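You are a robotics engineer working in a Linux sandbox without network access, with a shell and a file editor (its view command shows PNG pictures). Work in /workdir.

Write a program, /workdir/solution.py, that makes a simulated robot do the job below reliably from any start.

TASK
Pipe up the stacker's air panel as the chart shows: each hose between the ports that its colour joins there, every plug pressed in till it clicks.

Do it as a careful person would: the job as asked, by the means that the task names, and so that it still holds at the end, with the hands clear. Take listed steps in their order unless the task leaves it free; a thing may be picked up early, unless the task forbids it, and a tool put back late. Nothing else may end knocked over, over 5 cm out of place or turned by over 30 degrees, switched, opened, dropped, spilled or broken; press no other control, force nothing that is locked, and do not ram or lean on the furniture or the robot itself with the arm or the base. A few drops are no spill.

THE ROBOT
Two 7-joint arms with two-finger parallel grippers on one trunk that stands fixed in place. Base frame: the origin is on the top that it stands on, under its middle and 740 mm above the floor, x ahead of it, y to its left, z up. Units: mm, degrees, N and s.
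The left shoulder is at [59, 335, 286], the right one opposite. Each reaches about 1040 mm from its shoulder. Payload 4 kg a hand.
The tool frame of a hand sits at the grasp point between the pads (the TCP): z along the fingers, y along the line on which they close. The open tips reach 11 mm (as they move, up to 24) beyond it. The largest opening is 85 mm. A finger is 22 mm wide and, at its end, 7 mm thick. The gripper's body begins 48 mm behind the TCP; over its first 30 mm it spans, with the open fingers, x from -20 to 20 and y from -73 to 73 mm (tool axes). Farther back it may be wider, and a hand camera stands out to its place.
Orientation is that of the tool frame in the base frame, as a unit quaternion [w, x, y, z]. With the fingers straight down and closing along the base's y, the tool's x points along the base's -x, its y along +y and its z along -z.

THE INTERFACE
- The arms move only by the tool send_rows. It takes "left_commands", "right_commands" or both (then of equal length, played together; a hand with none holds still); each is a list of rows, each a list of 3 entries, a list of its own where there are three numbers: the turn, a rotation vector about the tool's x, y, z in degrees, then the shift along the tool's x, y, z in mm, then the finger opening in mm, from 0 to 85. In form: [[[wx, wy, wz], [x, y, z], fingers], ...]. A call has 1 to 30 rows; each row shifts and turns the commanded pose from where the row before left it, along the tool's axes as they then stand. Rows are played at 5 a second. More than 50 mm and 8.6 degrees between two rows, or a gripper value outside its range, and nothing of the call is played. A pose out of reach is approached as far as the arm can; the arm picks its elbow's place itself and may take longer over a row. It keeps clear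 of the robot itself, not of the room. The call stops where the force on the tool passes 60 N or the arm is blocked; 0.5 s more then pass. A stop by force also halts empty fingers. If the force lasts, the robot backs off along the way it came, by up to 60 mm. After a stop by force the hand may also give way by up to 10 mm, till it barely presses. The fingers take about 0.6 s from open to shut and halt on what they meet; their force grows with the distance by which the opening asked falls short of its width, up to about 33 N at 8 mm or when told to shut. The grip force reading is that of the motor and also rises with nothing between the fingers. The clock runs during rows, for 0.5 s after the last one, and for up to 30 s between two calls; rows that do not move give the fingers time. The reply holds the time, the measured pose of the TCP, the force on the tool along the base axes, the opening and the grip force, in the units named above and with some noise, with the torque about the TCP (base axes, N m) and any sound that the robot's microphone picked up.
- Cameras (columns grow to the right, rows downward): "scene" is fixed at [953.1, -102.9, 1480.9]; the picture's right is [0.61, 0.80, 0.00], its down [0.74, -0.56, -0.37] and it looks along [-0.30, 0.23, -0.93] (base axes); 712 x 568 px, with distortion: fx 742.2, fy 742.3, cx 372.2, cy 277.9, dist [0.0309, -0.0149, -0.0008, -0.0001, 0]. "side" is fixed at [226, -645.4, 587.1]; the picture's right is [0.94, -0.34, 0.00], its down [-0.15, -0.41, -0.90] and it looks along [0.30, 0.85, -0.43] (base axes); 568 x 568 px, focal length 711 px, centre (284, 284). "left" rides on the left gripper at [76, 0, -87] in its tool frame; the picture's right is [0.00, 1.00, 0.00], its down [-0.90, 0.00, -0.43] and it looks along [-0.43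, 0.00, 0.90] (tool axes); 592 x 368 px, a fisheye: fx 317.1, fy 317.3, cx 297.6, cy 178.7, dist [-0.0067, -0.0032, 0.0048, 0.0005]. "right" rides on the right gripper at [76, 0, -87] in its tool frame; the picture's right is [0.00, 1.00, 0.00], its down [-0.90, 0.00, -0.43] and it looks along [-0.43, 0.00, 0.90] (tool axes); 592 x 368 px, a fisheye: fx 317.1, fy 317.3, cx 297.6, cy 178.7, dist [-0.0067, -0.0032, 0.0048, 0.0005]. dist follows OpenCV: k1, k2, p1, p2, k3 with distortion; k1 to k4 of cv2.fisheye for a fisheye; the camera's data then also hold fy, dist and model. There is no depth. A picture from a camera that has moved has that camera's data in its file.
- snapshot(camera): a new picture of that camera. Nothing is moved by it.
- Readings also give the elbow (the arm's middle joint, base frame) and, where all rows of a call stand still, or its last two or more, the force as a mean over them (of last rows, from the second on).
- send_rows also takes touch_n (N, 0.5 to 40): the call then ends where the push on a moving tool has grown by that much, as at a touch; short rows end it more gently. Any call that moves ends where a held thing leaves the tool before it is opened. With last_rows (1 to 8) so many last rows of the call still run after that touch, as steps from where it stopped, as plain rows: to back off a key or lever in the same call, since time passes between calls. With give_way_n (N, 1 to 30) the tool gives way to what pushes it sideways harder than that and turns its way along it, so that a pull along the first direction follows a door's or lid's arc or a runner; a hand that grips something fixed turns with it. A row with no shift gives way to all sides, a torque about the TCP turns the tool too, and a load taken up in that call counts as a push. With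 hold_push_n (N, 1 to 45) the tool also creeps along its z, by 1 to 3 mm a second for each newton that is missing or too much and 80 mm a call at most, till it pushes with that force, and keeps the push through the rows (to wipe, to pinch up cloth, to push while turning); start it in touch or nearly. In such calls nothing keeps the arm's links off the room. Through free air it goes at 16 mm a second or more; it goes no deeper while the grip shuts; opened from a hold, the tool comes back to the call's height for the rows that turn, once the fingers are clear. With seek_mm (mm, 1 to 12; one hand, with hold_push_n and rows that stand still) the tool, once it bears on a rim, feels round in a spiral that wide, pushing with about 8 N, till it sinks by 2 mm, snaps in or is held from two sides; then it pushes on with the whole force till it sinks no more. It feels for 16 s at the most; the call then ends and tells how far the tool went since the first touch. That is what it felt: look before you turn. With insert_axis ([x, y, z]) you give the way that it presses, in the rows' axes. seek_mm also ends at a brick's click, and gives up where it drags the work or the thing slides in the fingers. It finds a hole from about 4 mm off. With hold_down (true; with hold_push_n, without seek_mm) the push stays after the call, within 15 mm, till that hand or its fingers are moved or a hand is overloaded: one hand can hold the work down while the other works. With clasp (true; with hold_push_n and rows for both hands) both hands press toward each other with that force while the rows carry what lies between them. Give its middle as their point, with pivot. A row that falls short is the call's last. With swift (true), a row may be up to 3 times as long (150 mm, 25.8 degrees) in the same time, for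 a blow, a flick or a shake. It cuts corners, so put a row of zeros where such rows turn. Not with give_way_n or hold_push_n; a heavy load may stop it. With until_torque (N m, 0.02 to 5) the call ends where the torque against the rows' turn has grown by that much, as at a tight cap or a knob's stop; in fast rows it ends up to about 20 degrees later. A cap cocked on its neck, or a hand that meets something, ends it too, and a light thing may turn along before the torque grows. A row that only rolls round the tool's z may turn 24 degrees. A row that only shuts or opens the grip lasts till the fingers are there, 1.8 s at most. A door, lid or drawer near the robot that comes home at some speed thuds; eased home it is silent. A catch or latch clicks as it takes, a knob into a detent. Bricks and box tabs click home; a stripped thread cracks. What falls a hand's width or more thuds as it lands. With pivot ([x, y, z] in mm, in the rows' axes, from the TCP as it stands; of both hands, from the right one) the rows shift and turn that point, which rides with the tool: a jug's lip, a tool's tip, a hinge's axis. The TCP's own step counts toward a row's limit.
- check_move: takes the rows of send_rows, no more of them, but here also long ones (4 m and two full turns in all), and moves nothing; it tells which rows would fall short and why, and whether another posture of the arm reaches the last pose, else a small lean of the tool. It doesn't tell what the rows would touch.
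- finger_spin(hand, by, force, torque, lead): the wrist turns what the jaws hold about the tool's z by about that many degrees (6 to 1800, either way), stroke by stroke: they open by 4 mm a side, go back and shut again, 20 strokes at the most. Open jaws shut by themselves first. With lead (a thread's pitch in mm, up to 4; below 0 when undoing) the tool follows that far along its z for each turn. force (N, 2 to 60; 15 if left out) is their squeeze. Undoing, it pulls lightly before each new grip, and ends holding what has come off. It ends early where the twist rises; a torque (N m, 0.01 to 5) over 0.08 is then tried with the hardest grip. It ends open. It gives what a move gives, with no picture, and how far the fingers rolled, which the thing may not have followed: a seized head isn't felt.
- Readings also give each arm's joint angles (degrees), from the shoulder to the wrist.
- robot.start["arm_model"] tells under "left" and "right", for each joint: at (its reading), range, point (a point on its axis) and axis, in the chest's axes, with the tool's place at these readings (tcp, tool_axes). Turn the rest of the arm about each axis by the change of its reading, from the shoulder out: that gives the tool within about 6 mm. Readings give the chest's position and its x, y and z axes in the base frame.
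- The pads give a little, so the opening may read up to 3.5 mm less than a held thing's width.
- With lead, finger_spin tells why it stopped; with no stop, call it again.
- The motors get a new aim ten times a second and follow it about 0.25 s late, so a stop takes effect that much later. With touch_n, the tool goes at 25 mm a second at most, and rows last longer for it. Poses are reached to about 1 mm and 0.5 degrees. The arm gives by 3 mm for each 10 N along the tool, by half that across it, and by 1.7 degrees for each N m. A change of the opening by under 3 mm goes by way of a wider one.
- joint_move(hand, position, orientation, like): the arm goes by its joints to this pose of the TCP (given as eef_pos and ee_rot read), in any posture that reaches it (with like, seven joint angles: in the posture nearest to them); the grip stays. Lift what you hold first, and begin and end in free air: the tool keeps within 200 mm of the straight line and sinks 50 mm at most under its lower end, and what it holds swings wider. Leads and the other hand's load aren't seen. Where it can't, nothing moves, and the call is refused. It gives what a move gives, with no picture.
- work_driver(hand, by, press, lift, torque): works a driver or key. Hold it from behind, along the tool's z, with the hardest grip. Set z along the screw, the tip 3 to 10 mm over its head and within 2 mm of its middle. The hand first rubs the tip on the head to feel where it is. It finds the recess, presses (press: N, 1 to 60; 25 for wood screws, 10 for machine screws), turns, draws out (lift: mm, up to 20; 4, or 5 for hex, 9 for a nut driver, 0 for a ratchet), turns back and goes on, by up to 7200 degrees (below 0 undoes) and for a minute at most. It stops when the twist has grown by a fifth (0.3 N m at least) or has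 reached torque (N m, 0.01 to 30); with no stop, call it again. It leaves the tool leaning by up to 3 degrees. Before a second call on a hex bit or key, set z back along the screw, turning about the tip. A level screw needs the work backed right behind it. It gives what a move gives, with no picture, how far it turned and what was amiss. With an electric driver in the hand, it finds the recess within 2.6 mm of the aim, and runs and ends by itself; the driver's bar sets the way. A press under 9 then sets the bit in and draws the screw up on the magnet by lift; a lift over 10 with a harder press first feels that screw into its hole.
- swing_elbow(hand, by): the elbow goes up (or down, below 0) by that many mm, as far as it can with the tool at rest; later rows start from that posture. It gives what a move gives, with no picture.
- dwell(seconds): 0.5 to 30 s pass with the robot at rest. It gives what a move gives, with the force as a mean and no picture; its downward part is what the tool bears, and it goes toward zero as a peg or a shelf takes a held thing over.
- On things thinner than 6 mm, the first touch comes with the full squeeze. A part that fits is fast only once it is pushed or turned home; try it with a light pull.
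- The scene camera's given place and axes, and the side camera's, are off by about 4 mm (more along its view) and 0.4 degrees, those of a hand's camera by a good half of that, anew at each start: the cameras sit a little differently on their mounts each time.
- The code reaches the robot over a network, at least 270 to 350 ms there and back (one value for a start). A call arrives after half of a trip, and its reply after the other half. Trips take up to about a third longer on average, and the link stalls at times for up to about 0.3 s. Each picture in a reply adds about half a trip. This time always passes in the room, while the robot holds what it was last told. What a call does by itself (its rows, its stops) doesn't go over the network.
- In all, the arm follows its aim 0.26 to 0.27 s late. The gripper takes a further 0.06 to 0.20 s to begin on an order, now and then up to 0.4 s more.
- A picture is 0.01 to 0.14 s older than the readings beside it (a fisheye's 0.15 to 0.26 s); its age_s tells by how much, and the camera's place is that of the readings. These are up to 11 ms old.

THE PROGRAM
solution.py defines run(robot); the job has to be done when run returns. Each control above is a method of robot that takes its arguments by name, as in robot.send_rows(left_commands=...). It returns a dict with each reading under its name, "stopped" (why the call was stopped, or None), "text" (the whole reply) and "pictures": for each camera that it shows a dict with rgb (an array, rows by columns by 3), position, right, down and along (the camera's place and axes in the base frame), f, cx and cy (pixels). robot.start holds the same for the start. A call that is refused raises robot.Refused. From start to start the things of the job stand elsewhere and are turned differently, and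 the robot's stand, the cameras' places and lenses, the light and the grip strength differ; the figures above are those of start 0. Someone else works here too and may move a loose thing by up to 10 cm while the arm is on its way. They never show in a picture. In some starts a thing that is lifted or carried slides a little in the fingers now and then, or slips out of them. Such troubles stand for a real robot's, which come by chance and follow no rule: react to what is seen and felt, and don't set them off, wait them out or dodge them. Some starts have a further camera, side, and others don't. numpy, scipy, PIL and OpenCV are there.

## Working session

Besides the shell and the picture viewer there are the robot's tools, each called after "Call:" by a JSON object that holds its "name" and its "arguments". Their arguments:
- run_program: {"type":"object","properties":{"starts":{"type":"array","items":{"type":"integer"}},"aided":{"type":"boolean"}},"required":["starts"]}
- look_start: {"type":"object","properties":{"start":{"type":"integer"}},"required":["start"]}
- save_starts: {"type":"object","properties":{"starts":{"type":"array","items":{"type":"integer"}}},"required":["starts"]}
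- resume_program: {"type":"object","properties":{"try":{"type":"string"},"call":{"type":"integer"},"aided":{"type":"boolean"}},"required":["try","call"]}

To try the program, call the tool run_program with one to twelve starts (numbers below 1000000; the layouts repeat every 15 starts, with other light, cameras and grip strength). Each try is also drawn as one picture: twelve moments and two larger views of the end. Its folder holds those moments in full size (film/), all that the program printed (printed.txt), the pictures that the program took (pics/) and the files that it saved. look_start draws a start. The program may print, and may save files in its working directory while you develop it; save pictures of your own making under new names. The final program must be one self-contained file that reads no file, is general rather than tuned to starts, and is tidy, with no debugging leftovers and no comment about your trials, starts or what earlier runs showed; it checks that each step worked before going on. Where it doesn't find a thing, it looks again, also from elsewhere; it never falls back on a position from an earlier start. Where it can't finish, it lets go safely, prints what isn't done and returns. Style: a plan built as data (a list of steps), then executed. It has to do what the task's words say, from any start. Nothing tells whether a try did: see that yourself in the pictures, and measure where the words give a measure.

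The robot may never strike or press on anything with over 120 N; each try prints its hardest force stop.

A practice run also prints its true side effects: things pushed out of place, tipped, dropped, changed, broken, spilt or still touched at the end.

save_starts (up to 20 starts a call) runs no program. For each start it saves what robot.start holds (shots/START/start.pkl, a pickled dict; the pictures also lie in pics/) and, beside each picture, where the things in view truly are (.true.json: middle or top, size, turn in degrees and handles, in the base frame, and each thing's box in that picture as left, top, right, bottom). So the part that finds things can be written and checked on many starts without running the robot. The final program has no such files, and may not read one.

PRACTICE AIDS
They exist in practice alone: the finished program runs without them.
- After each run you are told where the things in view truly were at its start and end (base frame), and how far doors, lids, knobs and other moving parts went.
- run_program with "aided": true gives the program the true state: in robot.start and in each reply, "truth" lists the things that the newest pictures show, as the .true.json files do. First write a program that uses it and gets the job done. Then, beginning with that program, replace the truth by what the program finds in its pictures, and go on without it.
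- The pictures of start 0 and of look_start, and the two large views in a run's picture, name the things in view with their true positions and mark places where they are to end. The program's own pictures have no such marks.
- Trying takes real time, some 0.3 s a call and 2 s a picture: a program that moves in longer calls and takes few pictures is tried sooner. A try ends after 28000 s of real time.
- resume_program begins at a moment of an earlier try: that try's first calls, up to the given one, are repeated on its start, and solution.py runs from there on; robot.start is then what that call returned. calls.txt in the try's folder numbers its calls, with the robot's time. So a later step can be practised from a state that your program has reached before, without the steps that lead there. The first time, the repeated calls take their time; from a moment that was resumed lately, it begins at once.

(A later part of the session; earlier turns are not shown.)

Call:
{"name": "run_program", "arguments": {"starts": [260,261,262,263,264,265,266,267,268,269,270,271], "aided": false}}

```text
start 260: the program ran to its end; ended at 1285 s after 446 calls; force stops 0; side effects: none; picture: runs/024_start260/film.png
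truly, at the start (base frame, mm): blue air hose middle [369.0, 13.0, 6.0]; blue hose plug middle [488.0, 15.0, 8.0], turned 103.0 degrees; blue hose plug middle [472.0, 75.0, 8.0], turned 109.0 degrees; green air hose middle [351.0, 29.0, 10.0]; green hose plug middle [413.0, 124.0, 8.0], turned -39.0 degrees; green hose plug middle [383.0, 136.0, 9.0], turned -10.0 degrees; yellow air hose middle [260.0, 173.0, 4.0]; yellow hose plug middle [363.0, 231.0, 8.0], turned 131.0 degrees; yellow hose plug middle [332.0, 267.0, 8.0], turned 131.0 degrees; red air hose middle [923.0, 550.0, 4.0]; red hose plug middle [845.0, 461.0, 8.0], turned 127.0 degrees; red hose plug middle [816.0, 499.0, 8.0], turned 128.0 degrees; black air hose middle [842.0, 623.0, 4.0]; black hose plug middle [779.0, 523.0, 8.0], turned 136.0 degrees; black hose plug middle [744.0, 556.0, 8.0], turned 136.0 degrees; hose chart middle [349.0, 615.0, 133.0], turned 48.0 degrees
truly, at the end (base frame, mm): blue air hose middle [571.0, 229.0, 181.0]; blue hose plug middle [594.0, 255.0, 60.0], turned 156.0 degrees; blue hose plug middle [537.0, 199.0, 74.0], turned -157.0 degrees; green air hose middle [570.0, 333.0, 174.0]; green hose plug middle [625.0, 287.0, 59.0], turned -174.0 degrees; green hose plug middle [505.0, 379.0, 69.0], turned 107.0 degrees; yellow air hose middle [552.0, 325.0, 168.0]; yellow hose plug middle [442.0, 316.0, 69.0], turned -12.0 degrees; yellow hose plug middle [657.0, 319.0, 59.0], turned -11.0 degrees; red air hose middle [657.0, 422.0, 175.0]; red hose plug middle [689.0, 351.0, 59.0], turned 144.0 degrees; red hose plug middle [618.0, 492.0, 69.0], turned 159.0 degrees; black air hose middle [641.0, 403.0, 172.0]; black hose plug middle [721.0, 383.0, 59.0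], turned 73.0 degrees; black hose plug middle [555.0, 429.0, 69.0], turned 175.0 degrees; hose chart middle [349.0, 615.0, 133.0], turned 48.0 degrees
fit the red hose: the red plug isn't where it was
fit the red hose: the fingers met something on their way to the red plug
fit the red hose: the fingers met something on their way to the red plug
fit the green hose: no free way for the left arm
fit the green hose: the fingers met something on their way to the green plug
fit the blue hose: the other end of the blue hose doesn't hang free
All hoses are in.

start 261: the program ran to its end; ended at 949 s after 319 calls; force stops 0; side effects: none; picture: runs/024_start261/film.png
truly, at the start (base frame, mm): blue air hose middle [418.0, 4.0, 4.0]; blue hose plug middle [526.0, 51.0, 8.0], turned 125.0 degrees; blue hose plug middle [499.0, 90.0, 8.0], turned 125.0 degrees; green air hose middle [328.0, 28.0, 4.0]; green hose plug middle [421.0, 100.0, 8.0], turned 139.0 degrees; green hose plug middle [385.0, 131.0, 8.0], turned 139.0 degrees; yellow air hose middle [306.0, 148.0, 4.0]; yellow hose plug middle [397.0, 224.0, 8.0], turned 142.0 degrees; yellow hose plug middle [359.0, 254.0, 8.0], turned 142.0 degrees; red air hose middle [887.0, 544.0, 4.0]; red hose plug middle [806.0, 457.0, 8.0], turned 125.0 degrees; red hose plug middle [778.0, 496.0, 8.0], turned 125.0 degrees; black air hose middle [810.0, 649.0, 4.0]; black hose plug middle [750.0, 548.0, 8.0], turned 138.0 degrees; black hose plug middle [714.0, 580.0, 8.0], turned 138.0 degrees; hose chart middle [464.0, 619.0, 133.0], turned 42.0 degrees
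truly, at the end (base frame, mm): blue air hose middle [574.0, 232.0, 180.0]; blue hose plug middle [594.0, 255.0, 59.0], turned -64.0 degrees; blue hose plug middle [537.0, 199.0, 73.0], turned -106.0 degrees; green air hose middle [576.0, 337.0, 175.0]; green hose plug middle [506.0, 379.0, 69.0], turned -27.0 degrees; green hose plug middle [626.0, 287.0, 59.0], turned 16.0 degrees; yellow air hose middle [552.0, 318.0, 167.0]; yellow hose plug middle [442.0, 315.0, 69.0], turned -12.0 degrees; yellow hose plug middle [657.0, 319.0, 59.0], turned -53.0 degrees; red air hose middle [653.0, 414.0, 174.0]; red hose plug middle [619.0, 492.0, 69.0], turned -2.0 degrees; red hose plug middle [690.0, 351.0, 59.0], turned -50.0 degrees; black air hose middle [642.0, 398.0, 171.0]; black hose plug middle [721.0, 383.0, 59.0], turned 76.0 degrees; black hose plug middle [555.0, 428.0, 69.0], turned 177.0 degrees; hose chart middle [464.0, 619.0, 133.0], turned 42.0 degrees
All hoses are in.

start 262: the program ran to its end; ended at 1005 s after 350 calls; force stops 0; side effects: none; picture: runs/024_start262/film.png
truly, at the start (base frame, mm): blue air hose middle [414.0, -24.0, 4.0]; blue hose plug middle [527.0, 9.0, 8.0], turned 118.0 degrees; blue hose plug middle [505.0, 52.0, 8.0], turned 118.0 degrees; green air hose middle [263.0, 53.0, 4.0]; green hose plug middle [376.0, 88.0, 8.0], turned 119.0 degrees; green hose plug middle [353.0, 130.0, 8.0], turned 119.0 degrees; yellow air hose middle [216.0, 195.0, 4.0]; yellow hose plug middle [294.0, 284.0, 8.0], turned 151.0 degrees; yellow hose plug middle [252.0, 307.0, 8.0], turned 150.0 degrees; red air hose middle [920.0, 495.0, 4.0]; red hose plug middle [864.0, 391.0, 8.0], turned 140.0 degrees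; red hose plug middle [827.0, 422.0, 8.0], turned 140.0 degrees; black air hose middle [782.0, 621.0, 4.0]; black hose plug middle [690.0, 546.0, 8.0], turned 118.0 degrees; black hose plug middle [668.0, 588.0, 8.0], turned 118.0 degrees; hose chart middle [404.0, 581.0, 133.0], turned 43.0 degrees
truly, at the end (base frame, mm): blue air hose middle [536.0, 204.0, 180.0]; blue hose plug middle [502.0, 164.0, 73.0], turned -48.0 degrees; blue hose plug middle [558.0, 220.0, 59.0], turned 30.0 degrees; green air hose middle [537.0, 299.0, 175.0]; green hose plug middle [470.0, 343.0, 69.0], turned -79.0 degrees; green hose plug middle [590.0, 252.0, 60.0], turned 10.0 degrees; yellow air hose middle [517.0, 290.0, 168.0]; yellow hose plug middle [406.0, 280.0, 69.0], turned -19.0 degrees; yellow hose plug middle [622.0, 284.0, 59.0], turned 0.0 degrees; red air hose middle [610.0, 377.0, 174.0]; red hose plug middle [583.0, 457.0, 69.0], turned -13.0 degrees; red hose plug middle [653.0, 315.0, 59.0], turned -35.0 degrees; black air hose middle [606.0, 367.0, 172.0]; black hose plug middle [685.0, 347.0, 59.0], turned 92.0 degrees; black hose plug middle [519.0, 393.0, 69.0], turned -140.0 degrees; hose chart middle [404.0, 581.0, 133.0], turned 43.0 degrees
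All hoses are in.

start 263: the program ran to its end; ended at 1684 s after 577 calls; force stops 0; side effects: none; picture: runs/024_start263/film.png
truly, at the start (base frame, mm): blue air hose middle [402.0, -1.0, 4.0]; blue hose plug middle [515.0, 36.0, 8.0], turned 120.0 degrees; blue hose plug middle [491.0, 78.0, 8.0], turned 120.0 degrees; green air hose middle [323.0, 112.0, 7.0]; green hose plug middle [442.0, 121.0, 8.0], turned 105.0 degrees; green hose plug middle [426.0, 166.0, 8.0], turned 104.0 degrees; yellow air hose middle [270.0, 176.0, 6.0]; yellow hose plug middle [316.0, 284.0, 8.0], turned 166.0 degrees; yellow hose plug middle [283.0, 291.0, 8.0], turned 162.0 degrees; red air hose middle [946.0, 524.0, 4.0]; red hose plug middle [842.0, 468.0, 8.0], turned 107.0 degrees; red hose plug middle [829.0, 514.0, 8.0], turned 107.0 degrees; black air hose middle [741.0, 691.0, 4.0]; black hose plug middle [702.0, 578.0, 8.0], turned 149.0 degrees; black hose plug middle [661.0, 603.0, 8.0], turned 150.0 degrees; hose chart middle [433.0, 626.0, 133.0], turned 51.0 degrees
truly, at the end (base frame, mm): blue air hose middle [575.0, 235.0, 180.0]; blue hose plug middle [594.0, 256.0, 59.0], turned -56.0 degrees; blue hose plug middle [538.0, 199.0, 73.0], turned -97.0 degrees; green air hose middle [607.0, 325.0, 148.0]; green hose plug middle [506.0, 378.0, 70.0], turned -36.0 degrees; green hose plug middle [625.0, 288.0, 60.0], turned -15.0 degrees; yellow air hose middle [549.0, 320.0, 168.0]; yellow hose plug middle [442.0, 315.0, 69.0], turned -24.0 degrees; yellow hose plug middle [656.0, 318.0, 59.0], turned 18.0 degrees; red air hose middle [661.0, 423.0, 174.0]; red hose plug middle [689.0, 351.0, 59.0], turned 94.0 degrees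; red hose plug middle [618.0, 492.0, 69.0], turned 113.0 degrees; black air hose middle [638.0, 395.0, 170.0]; black hose plug middle [721.0, 383.0, 59.0], turned 43.0 degrees; black hose plug middle [555.0, 429.0, 69.0], turned 173.0 degrees; hose chart middle [433.0, 626.0, 133.0], turned 51.0 degrees
fit the red hose: the red plug isn't in DOWN
fit the red hose: the red plug isn't in DOWN
fit the red hose: the red plug isn't in DOWN
fit the green hose: the right arm can't get there
fit the blue hose: the left arm was stopped on its way: stopped (left hand): the arm was blocked; the commanded pose is now the measured one
All hoses are in.

start 264: the program ran to its end; ended at 88 s after 48 calls; force stops 0; side effects: none; picture: runs/024_start264/film.png
truly, at the start (base frame, mm): blue air hose middle [371.0, 131.0, 4.0]; blue hose plug middle [372.0, 250.0, 8.0], turned -169.0 degrees; blue hose plug middle [325.0, 240.0, 8.0], turned -169.0 degrees; green air hose middle [227.0, 134.0, 4.0]; green hose plug middle [256.0, 248.0, 8.0], turned 178.0 degrees; green hose plug middle [208.0, 250.0, 8.0], turned 178.0 degrees; yellow air hose middle [99.0, 125.0, 4.0]; yellow hose plug middle [102.0, 243.0, 8.0], turned -170.0 degrees; yellow hose plug middle [55.0, 235.0, 8.0], turned -170.0 degrees; red air hose middle [361.0, 865.0, 4.0]; red hose plug middle [308.0, 759.0, 8.0], turned 142.0 degrees; red hose plug middle [270.0, 789.0, 8.0], turned 142.0 degrees; black air hose middle [63.0, 865.0, 4.0]; black hose plug middle [126.0, 765.0, 8.0], turned -159.0 degrees; black hose plug middle [82.0, 748.0, 8.0], turned -159.0 degrees; hose chart middle [-75.0, 601.0, 133.0], turned 88.0 degrees
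truly, at the end (base frame, mm): blue air hose middle [371.0, 131.0, 4.0]; blue hose plug middle [372.0, 250.0, 8.0], turned -169.0 degrees; blue hose plug middle [325.0, 240.0, 8.0], turned -169.0 degrees; green air hose middle [227.0, 134.0, 4.0]; green hose plug middle [256.0, 248.0, 8.0], turned 178.0 degrees; green hose plug middle [208.0, 250.0, 8.0], turned 178.0 degrees; yellow air hose middle [99.0, 125.0, 4.0]; yellow hose plug middle [102.0, 243.0, 8.0], turned -170.0 degrees; yellow hose plug middle [55.0, 235.0, 8.0], turned -170.0 degrees; red air hose middle [361.0, 865.0, 4.0]; red hose plug middle [308.0, 759.0, 8.0], turned 142.0 degrees; red hose plug middle [270.0, 789.0, 8.0], turned 142.0 degrees; black air hose middle [63.0, 865.0, 4.0]; black hose plug middle [126.0, 765.0, 8.0], turned -159.0 degrees; black hose plug middle [82.0, 748.0, 8.0], turned -159.0 degrees; hose chart middle [-75.0, 601.0, 133.0], turned 88.0 degrees
truly, parts that move: teal taster box front wall turns from 90 (shut) to 0 (open) degrees: 0 at the start, 0 to 0 on the way, 0 at the end
survey the ports: the ports can't be made out
survey the ports: the ports can't be made out
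survey the ports: the ports can't be made out
Not done: no hose is fitted, as the robot couldn't survey the ports.

start 265: the program ran to its end; ended at 2187 s after 687 calls; force stops 0; side effects: none; picture: runs/024_start265/film.png
truly, at the start (base frame, mm): blue air hose middle [503.0, -75.0, 3.0]; blue hose plug middle [543.0, 37.0, 8.0], turned 172.0 degrees; blue hose plug middle [495.0, 43.0, 8.0], turned 172.0 degrees; green air hose middle [341.0, 86.0, 4.0]; green hose plug middle [448.0, 137.0, 8.0], turned 127.0 degrees; green hose plug middle [419.0, 175.0, 8.0], turned 127.0 degrees; yellow air hose middle [253.0, 214.0, 4.0]; yellow hose plug middle [327.0, 307.0, 8.0], turned 154.0 degrees; yellow hose plug middle [284.0, 328.0, 8.0], turned 153.0 degrees; red air hose middle [854.0, 577.0, 4.0]; red hose plug middle [847.0, 459.0, 8.0], turned 165.0 degrees; red hose plug middle [800.0, 472.0, 8.0], turned 165.0 degrees; black air hose middle [756.0, 694.0, 4.0]; black hose plug middle [734.0, 578.0, 8.0], turned 158.0 degrees; black hose plug middle [690.0, 596.0, 8.0], turned 158.0 degrees; hose chart middle [393.0, 594.0, 133.0], turned 51.0 degrees
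truly, at the end (base frame, mm): blue air hose middle [570.0, 237.0, 180.0]; blue hose plug middle [537.0, 198.0, 73.0], turned -23.0 degrees; blue hose plug middle [593.0, 256.0, 59.0], turned 35.0 degrees; green air hose middle [574.0, 336.0, 174.0]; green hose plug middle [505.0, 379.0, 69.0], turned -86.0 degrees; green hose plug middle [625.0, 287.0, 59.0], turned 12.0 degrees; yellow air hose middle [554.0, 319.0, 167.0]; yellow hose plug middle [442.0, 315.0, 69.0], turned -34.0 degrees; yellow hose plug middle [657.0, 319.0, 59.0], turned -49.0 degrees; red air hose middle [652.0, 413.0, 173.0]; red hose plug middle [618.0, 492.0, 69.0], turned 23.0 degrees; red hose plug middle [689.0, 351.0, 59.0], turned -20.0 degrees; black air hose middle [658.0, 259.0, 43.0]; black hose plug middle [721.0, 382.0, 59.0], turned 55.0 degrees; black hose plug middle [519.0, 130.0, 9.0], turned -46.0 degrees; hose chart middle [393.0, 594.0, 133.0], turned 51.0 degrees
Mishap: heard: thud
fit the black hose: no loose black plug can be made out
fit the black hose: no loose black plug can be made out
fit the black hose: the black hose isn't where it was
fit the black hose: no loose black plug can be made out
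fit the black hose: no loose black plug can be made out
Not done: fit the black hose

start 266: the program ran to its end; ended at 1268 s after 431 calls; force stops 0; side effects: none; picture: runs/024_start266/film.png
truly, at the start (base frame, mm): blue air hose middle [379.0, 30.0, 4.0]; blue hose plug middle [496.0, 43.0, 8.0], turned 108.0 degrees; blue hose plug middle [482.0, 89.0, 8.0], turned 108.0 degrees; green air hose middle [327.0, 54.0, 8.0]; green hose plug middle [416.0, 120.0, 10.0], turned -60.0 degrees; green hose plug middle [400.0, 143.0, 8.0], turned -34.0 degrees; yellow air hose middle [269.0, 177.0, 4.0]; yellow hose plug middle [339.0, 272.0, 8.0], turned 154.0 degrees; yellow hose plug middle [297.0, 293.0, 8.0], turned 156.0 degrees; red air hose middle [841.0, 650.0, 4.0]; red hose plug middle [837.0, 531.0, 8.0], turned 166.0 degrees; red hose plug middle [791.0, 543.0, 8.0], turned 167.0 degrees; black air hose middle [727.0, 713.0, 4.0]; black hose plug middle [652.0, 621.0, 8.0], turned 129.0 degrees; black hose plug middle [622.0, 658.0, 8.0], turned 129.0 degrees; hose chart middle [258.0, 553.0, 133.0], turned 46.0 degrees
truly, at the end (base frame, mm): blue air hose middle [535.0, 272.0, 180.0]; blue hose plug middle [502.0, 234.0, 73.0], turned -29.0 degrees; blue hose plug middle [558.0, 291.0, 59.0], turned 19.0 degrees; green air hose middle [534.0, 364.0, 175.0]; green hose plug middle [590.0, 322.0, 59.0], turned 177.0 degrees; green hose plug middle [470.0, 414.0, 69.0], turned 70.0 degrees; yellow air hose middle [516.0, 358.0, 168.0]; yellow hose plug middle [406.0, 351.0, 69.0], turned -16.0 degrees; yellow hose plug middle [621.0, 354.0, 59.0], turned -22.0 degrees; red air hose middle [625.0, 455.0, 173.0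]; red hose plug middle [583.0, 528.0, 69.0], turned -172.0 degrees; red hose plug middle [654.0, 386.0, 59.0], turned -71.0 degrees; black air hose middle [606.0, 434.0, 171.0]; black hose plug middle [685.0, 418.0, 59.0], turned 71.0 degrees; black hose plug middle [519.0, 464.0, 69.0], turned -168.0 degrees; hose chart middle [258.0, 553.0, 133.0], turned 46.0 degrees
fit the green hose: the other end of the green hose doesn't hang free
fit the green hose: the fingers closed to 0 mm, not on the green plug
All hoses are in.

start 267: the program ran to its end; ended at 1002 s after 355 calls; force stops 0; side effects: none; picture: runs/024_start267/film.png
truly, at the start (base frame, mm): blue air hose middle [420.0, -17.0, 4.0]; blue hose plug middle [510.0, 59.0, 8.0], turned 142.0 degrees; blue hose plug middle [473.0, 89.0, 8.0], turned 141.0 degrees; green air hose middle [376.0, 71.0, 4.0]; green hose plug middle [457.0, 156.0, 8.0], turned 148.0 degrees; green hose plug middle [416.0, 182.0, 8.0], turned 148.0 degrees; yellow air hose middle [223.0, 198.0, 4.0]; yellow hose plug middle [306.0, 283.0, 8.0], turned 147.0 degrees; yellow hose plug middle [266.0, 309.0, 8.0], turned 147.0 degrees; red air hose middle [916.0, 582.0, 4.0]; red hose plug middle [876.0, 471.0, 8.0], turned 149.0 degrees; red hose plug middle [835.0, 496.0, 8.0], turned 149.0 degrees; black air hose middle [802.0, 643.0, 4.0]; black hose plug middle [713.0, 565.0, 8.0], turned 119.0 degrees; black hose plug middle [690.0, 606.0, 8.0], turned 120.0 degrees; hose chart middle [378.0, 582.0, 133.0], turned 46.0 degrees
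truly, at the end (base frame, mm): blue air hose middle [575.0, 231.0, 180.0]; blue hose plug middle [594.0, 255.0, 59.0], turned -83.0 degrees; blue hose plug middle [537.0, 199.0, 73.0], turned -125.0 degrees; green air hose middle [576.0, 336.0, 175.0]; green hose plug middle [506.0, 378.0, 69.0], turned -85.0 degrees; green hose plug middle [625.0, 287.0, 59.0], turned 11.0 degrees; yellow air hose middle [552.0, 323.0, 168.0]; yellow hose plug middle [442.0, 316.0, 69.0], turned -17.0 degrees; yellow hose plug middle [657.0, 319.0, 59.0], turned -16.0 degrees; red air hose middle [662.0, 421.0, 173.0]; red hose plug middle [618.0, 492.0, 69.0], turned -173.0 degrees; red hose plug middle [689.0, 351.0, 59.0], turned -62.0 degrees; black air hose middle [639.0, 395.0, 171.0]; black hose plug middle [721.0, 383.0, 59.0], turned 66.0 degrees; black hose plug middle [555.0, 428.0, 69.0], turned 166.0 degrees; hose chart middle [378.0, 582.0, 133.0], turned 46.0 degrees
All hoses are in.

start 268: the program ran to its end; ended at 3092 s after 1180 calls; force stops 0; side effects: none; picture: runs/024_start268/film.png
truly, at the start (base frame, mm): blue air hose middle [342.0, 108.0, 4.0]; blue hose plug middle [397.0, 213.0, 8.0], turned 164.0 degrees; blue hose plug middle [351.0, 226.0, 8.0], turned 164.0 degrees; green air hose middle [268.0, 147.0, 4.0]; green hose plug middle [301.0, 260.0, 8.0], turned 175.0 degrees; green hose plug middle [254.0, 264.0, 8.0], turned 175.0 degrees; yellow air hose middle [190.0, 122.0, 4.0]; yellow hose plug middle [212.0, 239.0, 8.0], turned -179.0 degrees; yellow hose plug middle [164.0, 238.0, 8.0], turned -179.0 degrees; red air hose middle [395.0, 870.0, 4.0]; red hose plug middle [393.0, 752.0, 8.0], turned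 167.0 degrees; red hose plug middle [346.0, 762.0, 8.0], turned 167.0 degrees; black air hose middle [255.0, 861.0, 4.0]; black hose plug middle [239.0, 743.0, 8.0], turned 160.0 degrees; black hose plug middle [193.0, 759.0, 8.0], turned 160.0 degrees; hose chart middle [-86.0, 629.0, 133.0], turned 95.0 degrees
truly, at the end (base frame, mm): blue air hose middle [283.0, 419.0, 180.0]; blue hose plug middle [290.0, 370.0, 73.0], turned 28.0 degrees; blue hose plug middle [290.0, 450.0, 59.0], turned 92.0 degrees; green air hose middle [339.0, 464.0, 153.0]; green hose plug middle [354.0, 459.0, 24.0], turned 159.0 degrees; green hose plug middle [290.0, 494.0, 60.0], turned 164.0 degrees; yellow air hose middle [195.0, 472.0, 159.0]; yellow hose plug middle [290.0, 540.0, 59.0], turned -141.0 degrees; yellow hose plug middle [140.0, 385.0, 69.0], turned 135.0 degrees; red air hose middle [217.0, 599.0, 173.0]; red hose plug middle [290.0, 585.0, 59.0], turned 139.0 degrees; red hose plug middle [140.0, 635.0, 69.0], turned -97.0 degrees; black air hose middle [205.0, 602.0, 168.0]; black hose plug middle [290.0, 630.0, 59.0], turned -13.0 degrees; black hose plug middle [141.0, 545.0, 69.0], turned -146.0 degrees; teal taster box front wall middle [385.0, -530.0, 2.0], turned to 0.0 degrees (shut 90.0, open 0.0)
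truly, parts that move: teal taster box front wall turns from 90 (shut) to 0 (open) degrees: 0 at the start, 0 to 0 on the way, 0 at the end; stapler arm turns from 0 (shut) to 9 (open) degrees: -0 at the start, -0 to -0 on the way, -0 at the end
fit the green hose: the green plug isn't in OUT
fit the green hose: the green plug isn't where it was
fit the green hose: the green plug isn't where it was
fit the green hose: the green plug didn't click into A
fit the green hose: the green plug didn't click into OUT
fit the green hose: the fingers met something on their way to the green plug
fit the green hose: the green plug didn't click into OUT
fit the green hose: the green plug didn't click into OUT
fit the green hose: the green plug didn't click into OUT
fit the green hose: the green plug didn't click into OUT
fit the black hose: the black plug didn't click into D
fit the black hose: the black plug isn't where it was
fit the black hose: the black plug isn't in D
fit the black hose: the black plug isn't where it was
fit the black hose: the black plug isn't in D
fit the black hose: the black plug isn't where it was
fit the black hose: the black plug isn't where it was
fit the black hose: no loose black plug can be made out
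fit the yellow hose: the yellow plug didn't click into B
fit the yellow hose: the other end of the yellow hose doesn't hang free
fit the green hose: no green plug can be taken as it lies
Not done: fit the green hose

start 269: the program ran to its end; ended at 926 s after 324 calls; force stops 0; side effects: none; picture: runs/024_start269/film.png
truly, at the start (base frame, mm): blue air hose middle [309.0, 83.0, 6.0]; blue hose plug middle [312.0, 199.0, 8.0], turned -175.0 degrees; blue hose plug middle [342.0, 187.0, 9.0], turned 151.0 degrees; green air hose middle [268.0, 149.0, 7.0]; green hose plug middle [287.0, 268.0, 8.0], turned -178.0 degrees; green hose plug middle [236.0, 261.0, 8.0], turned -177.0 degrees; yellow air hose middle [206.0, 152.0, 7.0]; yellow hose plug middle [181.0, 264.0, 8.0], turned -156.0 degrees; yellow hose plug middle [149.0, 256.0, 8.0], turned -163.0 degrees; red air hose middle [342.0, 849.0, 4.0]; red hose plug middle [375.0, 736.0, 8.0], turned -175.0 degrees; red hose plug middle [327.0, 732.0, 8.0], turned -175.0 degrees; black air hose middle [256.0, 887.0, 4.0]; black hose plug middle [275.0, 770.0, 8.0], turned 178.0 degrees; black hose plug middle [228.0, 772.0, 8.0], turned 178.0 degrees; decaf pod middle [260.0, -200.0, 22.0], turned 103.0 degrees
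truly, at the end (base frame, mm): blue air hose middle [296.0, 416.0, 180.0]; blue hose plug middle [290.0, 450.0, 59.0], turned -94.0 degrees; blue hose plug middle [290.0, 370.0, 73.0], turned -171.0 degrees; green air hose middle [217.0, 484.0, 175.0]; green hose plug middle [290.0, 495.0, 59.0], turned -167.0 degrees; green hose plug middle [140.0, 475.0, 69.0], turned 165.0 degrees; yellow air hose middle [215.0, 467.0, 168.0]; yellow hose plug middle [140.0, 386.0, 69.0], turned 56.0 degrees; yellow hose plug middle [290.0, 540.0, 59.0], turned 27.0 degrees; red air hose middle [218.0, 602.0, 174.0]; red hose plug middle [140.0, 635.0, 69.0], turned 42.0 degrees; red hose plug middle [290.0, 585.0, 59.0], turned -8.0 degrees; black air hose middle [219.0, 578.0, 173.0]; black hose plug middle [140.0, 546.0, 69.0], turned 21.0 degrees; black hose plug middle [290.0, 630.0, 60.0], turned -45.0 degrees; teal taster box front wall middle [385.0, -530.0, 2.0], turned to 0.0 degrees (shut 90.0, open 0.0)
truly, parts that move: teal taster box front wall turns from 90 (shut) to 0 (open) degrees: 0 at the start, 0 to 0 on the way, 0 at the end
All hoses are in.

start 270: the program ran to its end; ended at 1156 s after 378 calls; force stops 0; side effects: none; picture: runs/024_start270/film.png
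truly, at the start (base frame, mm): blue air hose middle [358.0, 30.0, 4.0]; blue hose plug middle [466.0, 79.0, 8.0], turned 126.0 degrees; blue hose plug middle [438.0, 117.0, 8.0], turned 126.0 degrees; green air hose middle [306.0, 76.0, 9.0]; green hose plug middle [396.0, 157.0, 8.0], turned 145.0 degrees; green hose plug middle [335.0, 192.0, 9.0], turned 152.0 degrees; yellow air hose middle [275.0, 169.0, 4.0]; yellow hose plug middle [329.0, 275.0, 8.0], turned 166.0 degrees; yellow hose plug middle [278.0, 288.0, 8.0], turned 164.0 degrees; red air hose middle [853.0, 561.0, 4.0]; red hose plug middle [798.0, 456.0, 8.0], turned 141.0 degrees; red hose plug middle [761.0, 486.0, 8.0], turned 141.0 degrees; black air hose middle [778.0, 703.0, 4.0]; black hose plug middle [762.0, 585.0, 8.0], turned 161.0 degrees; black hose plug middle [717.0, 601.0, 8.0], turned 161.0 degrees; hose chart middle [289.0, 521.0, 133.0], turned 47.0 degrees
truly, at the end (base frame, mm): blue air hose middle [536.0, 274.0, 180.0]; blue hose plug middle [502.0, 234.0, 73.0], turned -25.0 degrees; blue hose plug middle [558.0, 291.0, 59.0], turned 22.0 degrees; green air hose middle [536.0, 377.0, 174.0]; green hose plug middle [470.0, 414.0, 69.0], turned -2.0 degrees; green hose plug middle [590.0, 322.0, 59.0], turned -2.0 degrees; yellow air hose middle [517.0, 352.0, 168.0]; yellow hose plug middle [407.0, 351.0, 70.0], turned -8.0 degrees; yellow hose plug middle [622.0, 354.0, 59.0], turned 21.0 degrees; red air hose middle [603.0, 439.0, 163.0]; red hose plug middle [654.0, 386.0, 60.0], turned 131.0 degrees; red hose plug middle [583.0, 527.0, 69.0], turned 146.0 degrees; black air hose middle [607.0, 429.0, 169.0]; black hose plug middle [685.0, 418.0, 59.0], turned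 97.0 degrees; black hose plug middle [520.0, 464.0, 69.0], turned -150.0 degrees; hose chart middle [289.0, 521.0, 133.0], turned 47.0 degrees
fit the black hose: no free way for the left arm
fit the black hose: the black plug isn't in UP
fit the black hose: carrying the black plug failed: stopped in row 22 (left hand): the force on the tool changed by as much as was asked; the commanded pose now lies on the row's line, as far along as the tool got
Mishap: the left upper arm leant on something, up to 112 N
fit the black hose: the left arm was stopped on its way: stopped (left hand): the arm was blocked (upper arm on something outside); the commanded pose is now the measured one
All hoses are in.

start 271: the program ran to its end; ended at 877 s after 304 calls; force stops 0; side effects: none; picture: runs/024_start271/film.png
truly, at the start (base frame, mm): blue air hose middle [340.0, 28.0, 4.0]; blue hose plug middle [452.0, 66.0, 8.0], turned 120.0 degrees; blue hose plug middle [428.0, 108.0, 8.0], turned 120.0 degrees; green air hose middle [292.0, 136.0, 4.0]; green hose plug middle [397.0, 190.0, 8.0], turned 129.0 degrees; green hose plug middle [366.0, 228.0, 8.0], turned 129.0 degrees; yellow air hose middle [258.0, 269.0, 4.0]; yellow hose plug middle [293.0, 382.0, 8.0], turned 174.0 degrees; yellow hose plug middle [246.0, 387.0, 8.0], turned 174.0 degrees; red air hose middle [942.0, 511.0, 4.0]; red hose plug middle [857.0, 429.0, 8.0], turned 122.0 degrees; red hose plug middle [831.0, 470.0, 8.0], turned 122.0 degrees; black air hose middle [773.0, 706.0, 4.0]; black hose plug middle [712.0, 605.0, 8.0], turned 137.0 degrees; black hose plug middle [677.0, 637.0, 8.0], turned 138.0 degrees; hose chart middle [430.0, 646.0, 133.0], turned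 46.0 degrees
truly, at the end (base frame, mm): blue air hose middle [533.0, 274.0, 180.0]; blue hose plug middle [502.0, 234.0, 73.0], turned -29.0 degrees; blue hose plug middle [558.0, 291.0, 59.0], turned 34.0 degrees; green air hose middle [537.0, 380.0, 174.0]; green hose plug middle [470.0, 414.0, 70.0], turned 0.0 degrees; green hose plug middle [590.0, 323.0, 59.0], turned 3.0 degrees; yellow air hose middle [516.0, 355.0, 168.0]; yellow hose plug middle [406.0, 351.0, 69.0], turned -18.0 degrees; yellow hose plug middle [621.0, 354.0, 59.0], turned 29.0 degrees; red air hose middle [622.0, 457.0, 175.0]; red hose plug middle [653.0, 386.0, 60.0], turned 120.0 degrees; red hose plug middle [583.0, 528.0, 69.0], turned 159.0 degrees; black air hose middle [606.0, 434.0, 172.0]; black hose plug middle [685.0, 418.0, 60.0], turned 72.0 degrees; black hose plug middle [519.0, 463.0, 69.0], turned -170.0 degrees; hose chart middle [430.0, 646.0, 133.0], turned 46.0 degrees
All hoses are in.
```

```bash
cd /workdir/dev; sed -n 1,39p src/45_panel.py; sed -n 61,128p src/45_panel.py; ls ../runs/024_start264/pics | head -70 | tr '\n' ' '; cat ../runs/024_start264/pics/$(ls ../runs/024_start264/pics | grep left.json | sed -n 3p); head -c 1500 ../runs/024_start264/calls.txt; sed -n 1,60p src/65_route.py
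```

```text
# ---------------------------------------------------------------- finding the panel and the chart

def match_pattern(pattern, view, pixels, tolerance):
    """The pose on the bench at which most points of the pattern show at these pixels, and how many do."""
    found = view.on_level(pixels[:60], pattern[:, 2, None, None])[..., :2] @ [1, 1j]
    flat = pattern[:, :2] @ [1, 1j]
    i, j, k, m = grid(*map(np.arange, (len(flat), len(flat), found.shape[1], found.shape[1])))
    want, have = flat[j] - flat[i], found[j, m] - found[i, k]
    fits = (i < j) & (np.abs(want) > 80) & (np.abs(np.abs(want) - np.abs(have)) < tolerance)
    if not fits.any():
        return None, 0
    rotor = np.exp(1j * np.angle(have[fits] / want[fits]))
    shift = found[i, k][fits] - rotor * flat[i[fits]]
    miss = np.abs((shift[:, None] + rotor[:, None] * flat)[..., None] - found)
    miss = miss[np.maximum(0, 1 - (miss.min(-1) / tolerance) ** 2).sum(-1).argmax()]
    hit = miss.min(-1) < tolerance
    a, b = flat[hit], found[hit, miss.argmin(-1)[hit]]
    yaw = np.angle(np.vdot(a - a.mean(), b - b.mean()))
    shift = b.mean() - np.exp(1j * yaw) * a.mean()
    return level_pose(shift.real, shift.imag, np.degrees(yaw)), int(hit.sum())


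def find_panel(view):
    """The panel's rough pose from the pattern of its brass ports, or None."""
    scale = view.f[0] / abs(view.pose.p[2] - 50)
    layer = cv2.morphologyEx(view.layer("brass"), cv2.MORPH_CLOSE, np.ones((3, 3), np.uint8))
    golden = (view.rgb[..., :2].min(-1) - view.rgb[..., 2]) * view.free  # also where glare makes the brass pale
    for pixels, tolerance, least in ((blobs(layer, 30 * scale ** 2, 700 * scale ** 2), 9.0, 7),
                                     (peaks(golden, 9 * scale, 0.02), 6.0, 8)):
        pose, count = match_pattern(np.array(list(PORTS.values())), view, pixels, tolerance)
        if count >= least:
            return pose
    return None


def chart_dots(offsets=(0, 0)):
    return (np.array(list(CHART_DOTS.values()))[:, None] + np.reshape(offsets, (-1, 2))) @ CHART_FACE + 2 * UP


def find_mouth(view, guess, reach):
    """The pixel of a port's bore, as a pale or dark disc in a brass ring near the guess, or None."""
    step = 0.4
    offsets = np.arange(-reach - 8, reach + 8.01, step)
    points = guess + np.stack(np.meshgrid(offsets, offsets, [0.0]), -1)[:, :, 0]
    rgb = view.sample(view.rgb, points)
    brass = (rgb[..., :2].mean(-1) - rgb[..., 2]) / (rgb.max(-1) + 0.15)
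    y, x = np.mgrid[-20:21, -20:21] * step
    radius, sector = np.hypot(x, y), np.floor(np.arctan2(y, x) / (np.pi / 4)) % 8

    def mean_over(mask):
        return cv2.matchTemplate(brass, (mask / mask.sum()).astype(np.float32), cv2.TM_CCORR)

    disc = mean_over(radius < 4.6)
    ring = np.array([mean_over((radius > 5.2) & (radius < 7) & (sector == s)) for s in range(8)])
    score = cv2.GaussianBlur(ring.mean(0) - disc, (0, 0), 1.0)
    row, col = np.unravel_index((score + ring.min(0) - disc).argmax(), score.shape)
    rows, cols = np.mgrid[:score.shape[0], :score.shape[1]]
    near = np.hypot(rows - row, cols - col) < 5
    weight = near * np.maximum(0, score - 0.93 * score[near].max())
    if (ring.min(0) - disc)[row, col] < 0.08 or score[row, col] < 0.15:
        return None
    middle = np.array([(weight * cols).sum(), (weight * rows).sum(), 0]) / weight.sum()
    return view.project(points[20, 20] + step * middle)


class Survey:
    """Fits the panel's pose and the cameras' mounting errors to all sightings of its ports."""

    def __init__(self, room, mounts):
        self.room, self.mounts = room, mounts
        self.sightings = []

    def add(self, view, reach=4.0):
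        """Takes in the open ports that this picture shows; returns how many these are."""
        seen = []
        for name in PORTS:
            mouth = self.room.port(name)
            sight = view.pose.p - mouth
            if (view.shows(mouth + 9 * heading(np.arange(0, 360, 60))).all()
                and unit(sight)[2] > 0.5 and norm(sight) < 420):
                pixel = find_mouth(view, mouth, reach)
                if pixel is not None:
                    seen.append((PORTS[name], pixel))
        if len(seen) >= 2:
            self.sightings.append((view, *map(np.array, zip(*seen))))
            self._solve()
        return len(seen)

    def _solve(self):
        mounts = [self.mounts[hand] for hand in HANDS]
        panel = self.room.panel

        def misses(x):
            place = level_pose(*x[:3])
            errors = dict(zip(mounts, x[3:].reshape(-1, 6)))
            fixes = {mount: small_pose(error) for mount, error in errors.items()}
            terms = [(view.project(place.points(ports), view.given * fixes[view.mount]) - pixels).ravel() / 0.5
                     for view, ports, pixels in self.sightings]
            return np.concatenate(terms + [error / mount.spread for mount, error in errors.items()])

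        start = np.concatenate([panel.p[:2], [bearing(panel.R[:, 0])]] + [m.error for m in mounts])
        x = least_squares(misses, start, loss="soft_l1", f_scale=1.5, max_nfev=15).x
        self.room.panel = level_pose(*x[:3])
        for mount, error in zip(mounts, x[3:].reshape(-1, 6)):
            mount.learn(error)


000_left.json 000_left.png 000_right.json 000_right.png 000_scene.json 000_scene.png 000_side.json 000_side.png 001_scene.json 001_scene.png 005_left.json 005_left.png 007_left.json 007_left.png 010_left.json 010_left.png 012_left.json 012_left.png 015_left.json 015_left.png 018_left.json 018_left.png 020_left.json 020_left.png 023_left.json 023_left.png 025_left.json 025_left.png 028_left.json 028_left.png 030_left.json 030_left.png 033_left.json 033_left.png 035_left.json 035_left.png 038_left.json 038_left.png 040_left.json 040_left.png 043_left.json 043_left.png 045_left.json 045_left.png 048_left.json 048_left.png 050_left.json 050_left.png 053_left.json 053_left.png 055_left.json 055_left.png 058_left.json 058_left.png 060_left.json 060_left.png {"position": [222.8, 598.4, 397.3], "right": [0.0141, 0.9999, 0.0036], "down": [0.7988, -0.0092, -0.6014], "along": [-0.6013, 0.0112, -0.7989], "f": 317.1, "cx": 297.6, "cy": 178.7, "fy": 317.3, "dist": [-0.0067, -0.0032, 0.0048, 0.0005], "model": "fisheye", "age_s": 0.216}1 0.2 s snapshot
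2 4.0 s joint_move
3 6.9 s joint_move
4 7.2 s snapshot
5 11.2 s joint_move
6 11.5 s snapshot
7 14.3 s joint_move
8 14.7 s snapshot
9 17.5 s joint_move
10 17.8 s snapshot
11 21.0 s joint_move
12 21.4 s snapshot
13 26.8 s joint_move
14 27.2 s snapshot
15 30.0 s joint_move
16 30.3 s snapshot
17 33.5 s joint_move
18 33.8 s snapshot
19 37.0 s joint_move
20 37.4 s snapshot
21 38.8 s joint_move
22 39.1 s snapshot
23 42.6 s joint_move
24 42.9 s snapshot
25 46.0 s joint_move
26 46.4 s snapshot
27 49.4 s joint_move
28 49.7 s snapshot
29 55.6 s joint_move
30 55.8 s snapshot
31 59.5 s joint_move
32 59.8 s snapshot
33 64.2 s joint_move
34 64.5 s snapshot
35 65.9 s joint_move
36 66.2 s snapshot
37 69.3 s joint_move
38 69.6 s snapshot
39 72.8 s joint_move
40 73.1 s snapshot
41 76.1 s joint_move
42 76.4 s snapshot
43 79.8 s joint_move
44 80.1 s snapshot
45 83.5 s joint_move
46 83.8 s snapshot
47 87.2 s joint_move
48 87.5 s snapshot
# ---------------------------------------------------------------- getting about

BLOCKED = 1000.0  # costs are in seconds' worth; this one means that it can't be done
CLEAR = 15.0  # the clearance from the hoses beyond which the hand may move without feeling its way
LEAST_SPARE = 14.0  # of an arm's reach
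CLUTTER_HEIGHT = 80.0  # left free for whatever lies about outside the work area


class Pilot:
    """Moves one arm at a time through the room without hitting anything."""

    def __init__(self, rig, room):
        self.rig, self.room = rig, room

    def take_stock(self, hand=None, carried=None):
        """Makes obstacles of the robot, of the other arm if a hand is named, and of all hoses not carried."""
        capsules = [(0 * UP, 900 * UP, 28), (np.array([-60.0, 0, 60]), 60 * UP, 70)]
        for arm in self.rig.arms.values():
            capsules += [(arm.shoulder * [1, 1, 0], arm.shoulder - 60 * UP, 48),
                         (arm.shoulder - 40 * UP, arm.shoulder, 72)]
        if hand is not None:
            places, _, tool = self.rig.arms[other_hand(hand)].chain(self.rig.joints(other_hand(hand)))
            capsules += [(places[1], places[3], 100), (places[3], places[5], 100), (places[5], tool.p, 130)]
        self.room.robot, self.cloud = capsules, self.room.cloud(carried)

    def link_gaps(self, hand, q):
        """How near the arm's links come to hard things, the links' centres and the tool's pose."""
        arm = self.rig.arms[hand]
        links, root, tool = arm.links(q)
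        hard = (np.minimum(self.room.far_gap(links), links[..., 2] - 70) - arm.LINK_RADII).min(-1)
        own = np.min([norm(tool.backed(back).p[..., None, :] - links[..., :2, :]).min(-1) for back in (0, 100, 200)], 0)
        if self.room.chart is not None:
            hard = np.minimum(hard, 8 + 3 * (self.room.chart_gap(root).min(-1) - arm.ROOT_RADIUS))
        return np.minimum(hard, own - 150), links, tool

    def posture_cost(self, hand, q, hoses=True):
        """The cost of working in these postures."""
        arm = self.rig.arms[hand]
        hard, links, _ = self.link_gaps(hand, q)
        margin = arm.margin(q)
        cost = (5 * shortfall(margin, 28) + 6 * shortfall(hard, 50)
                + 10 * arm.locked(q) + BLOCKED * ((hard < 8) | (margin < 3)))
        return cost + (2 * self.cloud.cost(links, arm.LINK_RADII, 25) if hoses else 0)

    def trace(self, hand, q, poses):
        """Follows the straight way through the poses from each posture: where it ends, and its worst cost."""
        way, cost = steps_through(poses, 35, 12), np.zeros(len(q))
        for goal in (way[i] for i in range(len(way.p))):
            q, reached = self.rig.arms[hand].follow(q, goal)
            cost = np.maximum(cost, self.posture_cost(hand, q) + BLOCKED * ~reached)
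        return q, cost

    def _hazard(self, hand, q, load=None):
        """For postures on the way: the gap to hard things and a cost for coming near hoses."""
        hard, links, tool = self.link_gaps(hand, q)
        spheres = hand_spheres(max(self.rig.width(hand), 16))
        points = tool.points(spheres[:, :3])
        clutter = CLUTTER_HEIGHT * ramp(self.room.outside(tool.p), 20, 120)[..., None]
        gaps = (np.min([self.room.bench_gap(points), self.room.far_gap(points), points[..., 2] - clutter], 0)
                - spheres[:, 3])
```

```bash
cd /workdir/dev; python3 - <<'EOF'
import glob,cv2,numpy as np
ims=[]
for s in (264,268):
    fs=sorted(glob.glob(f'../runs/024_start{s}/pics/*_left.png'))[1:7]
    for f in fs:
        im=cv2.imread(f); cv2.putText(im,f'{s} '+f.split('/')[-1],(4,16),0,.6,(255,0,255),2); ims.append(im)
cv2.imwrite('m1.png',np.vstack([np.hstack(ims[i:i+3]) for i in range(0,12,3)]))
EOF
```

```text
(no output)
```

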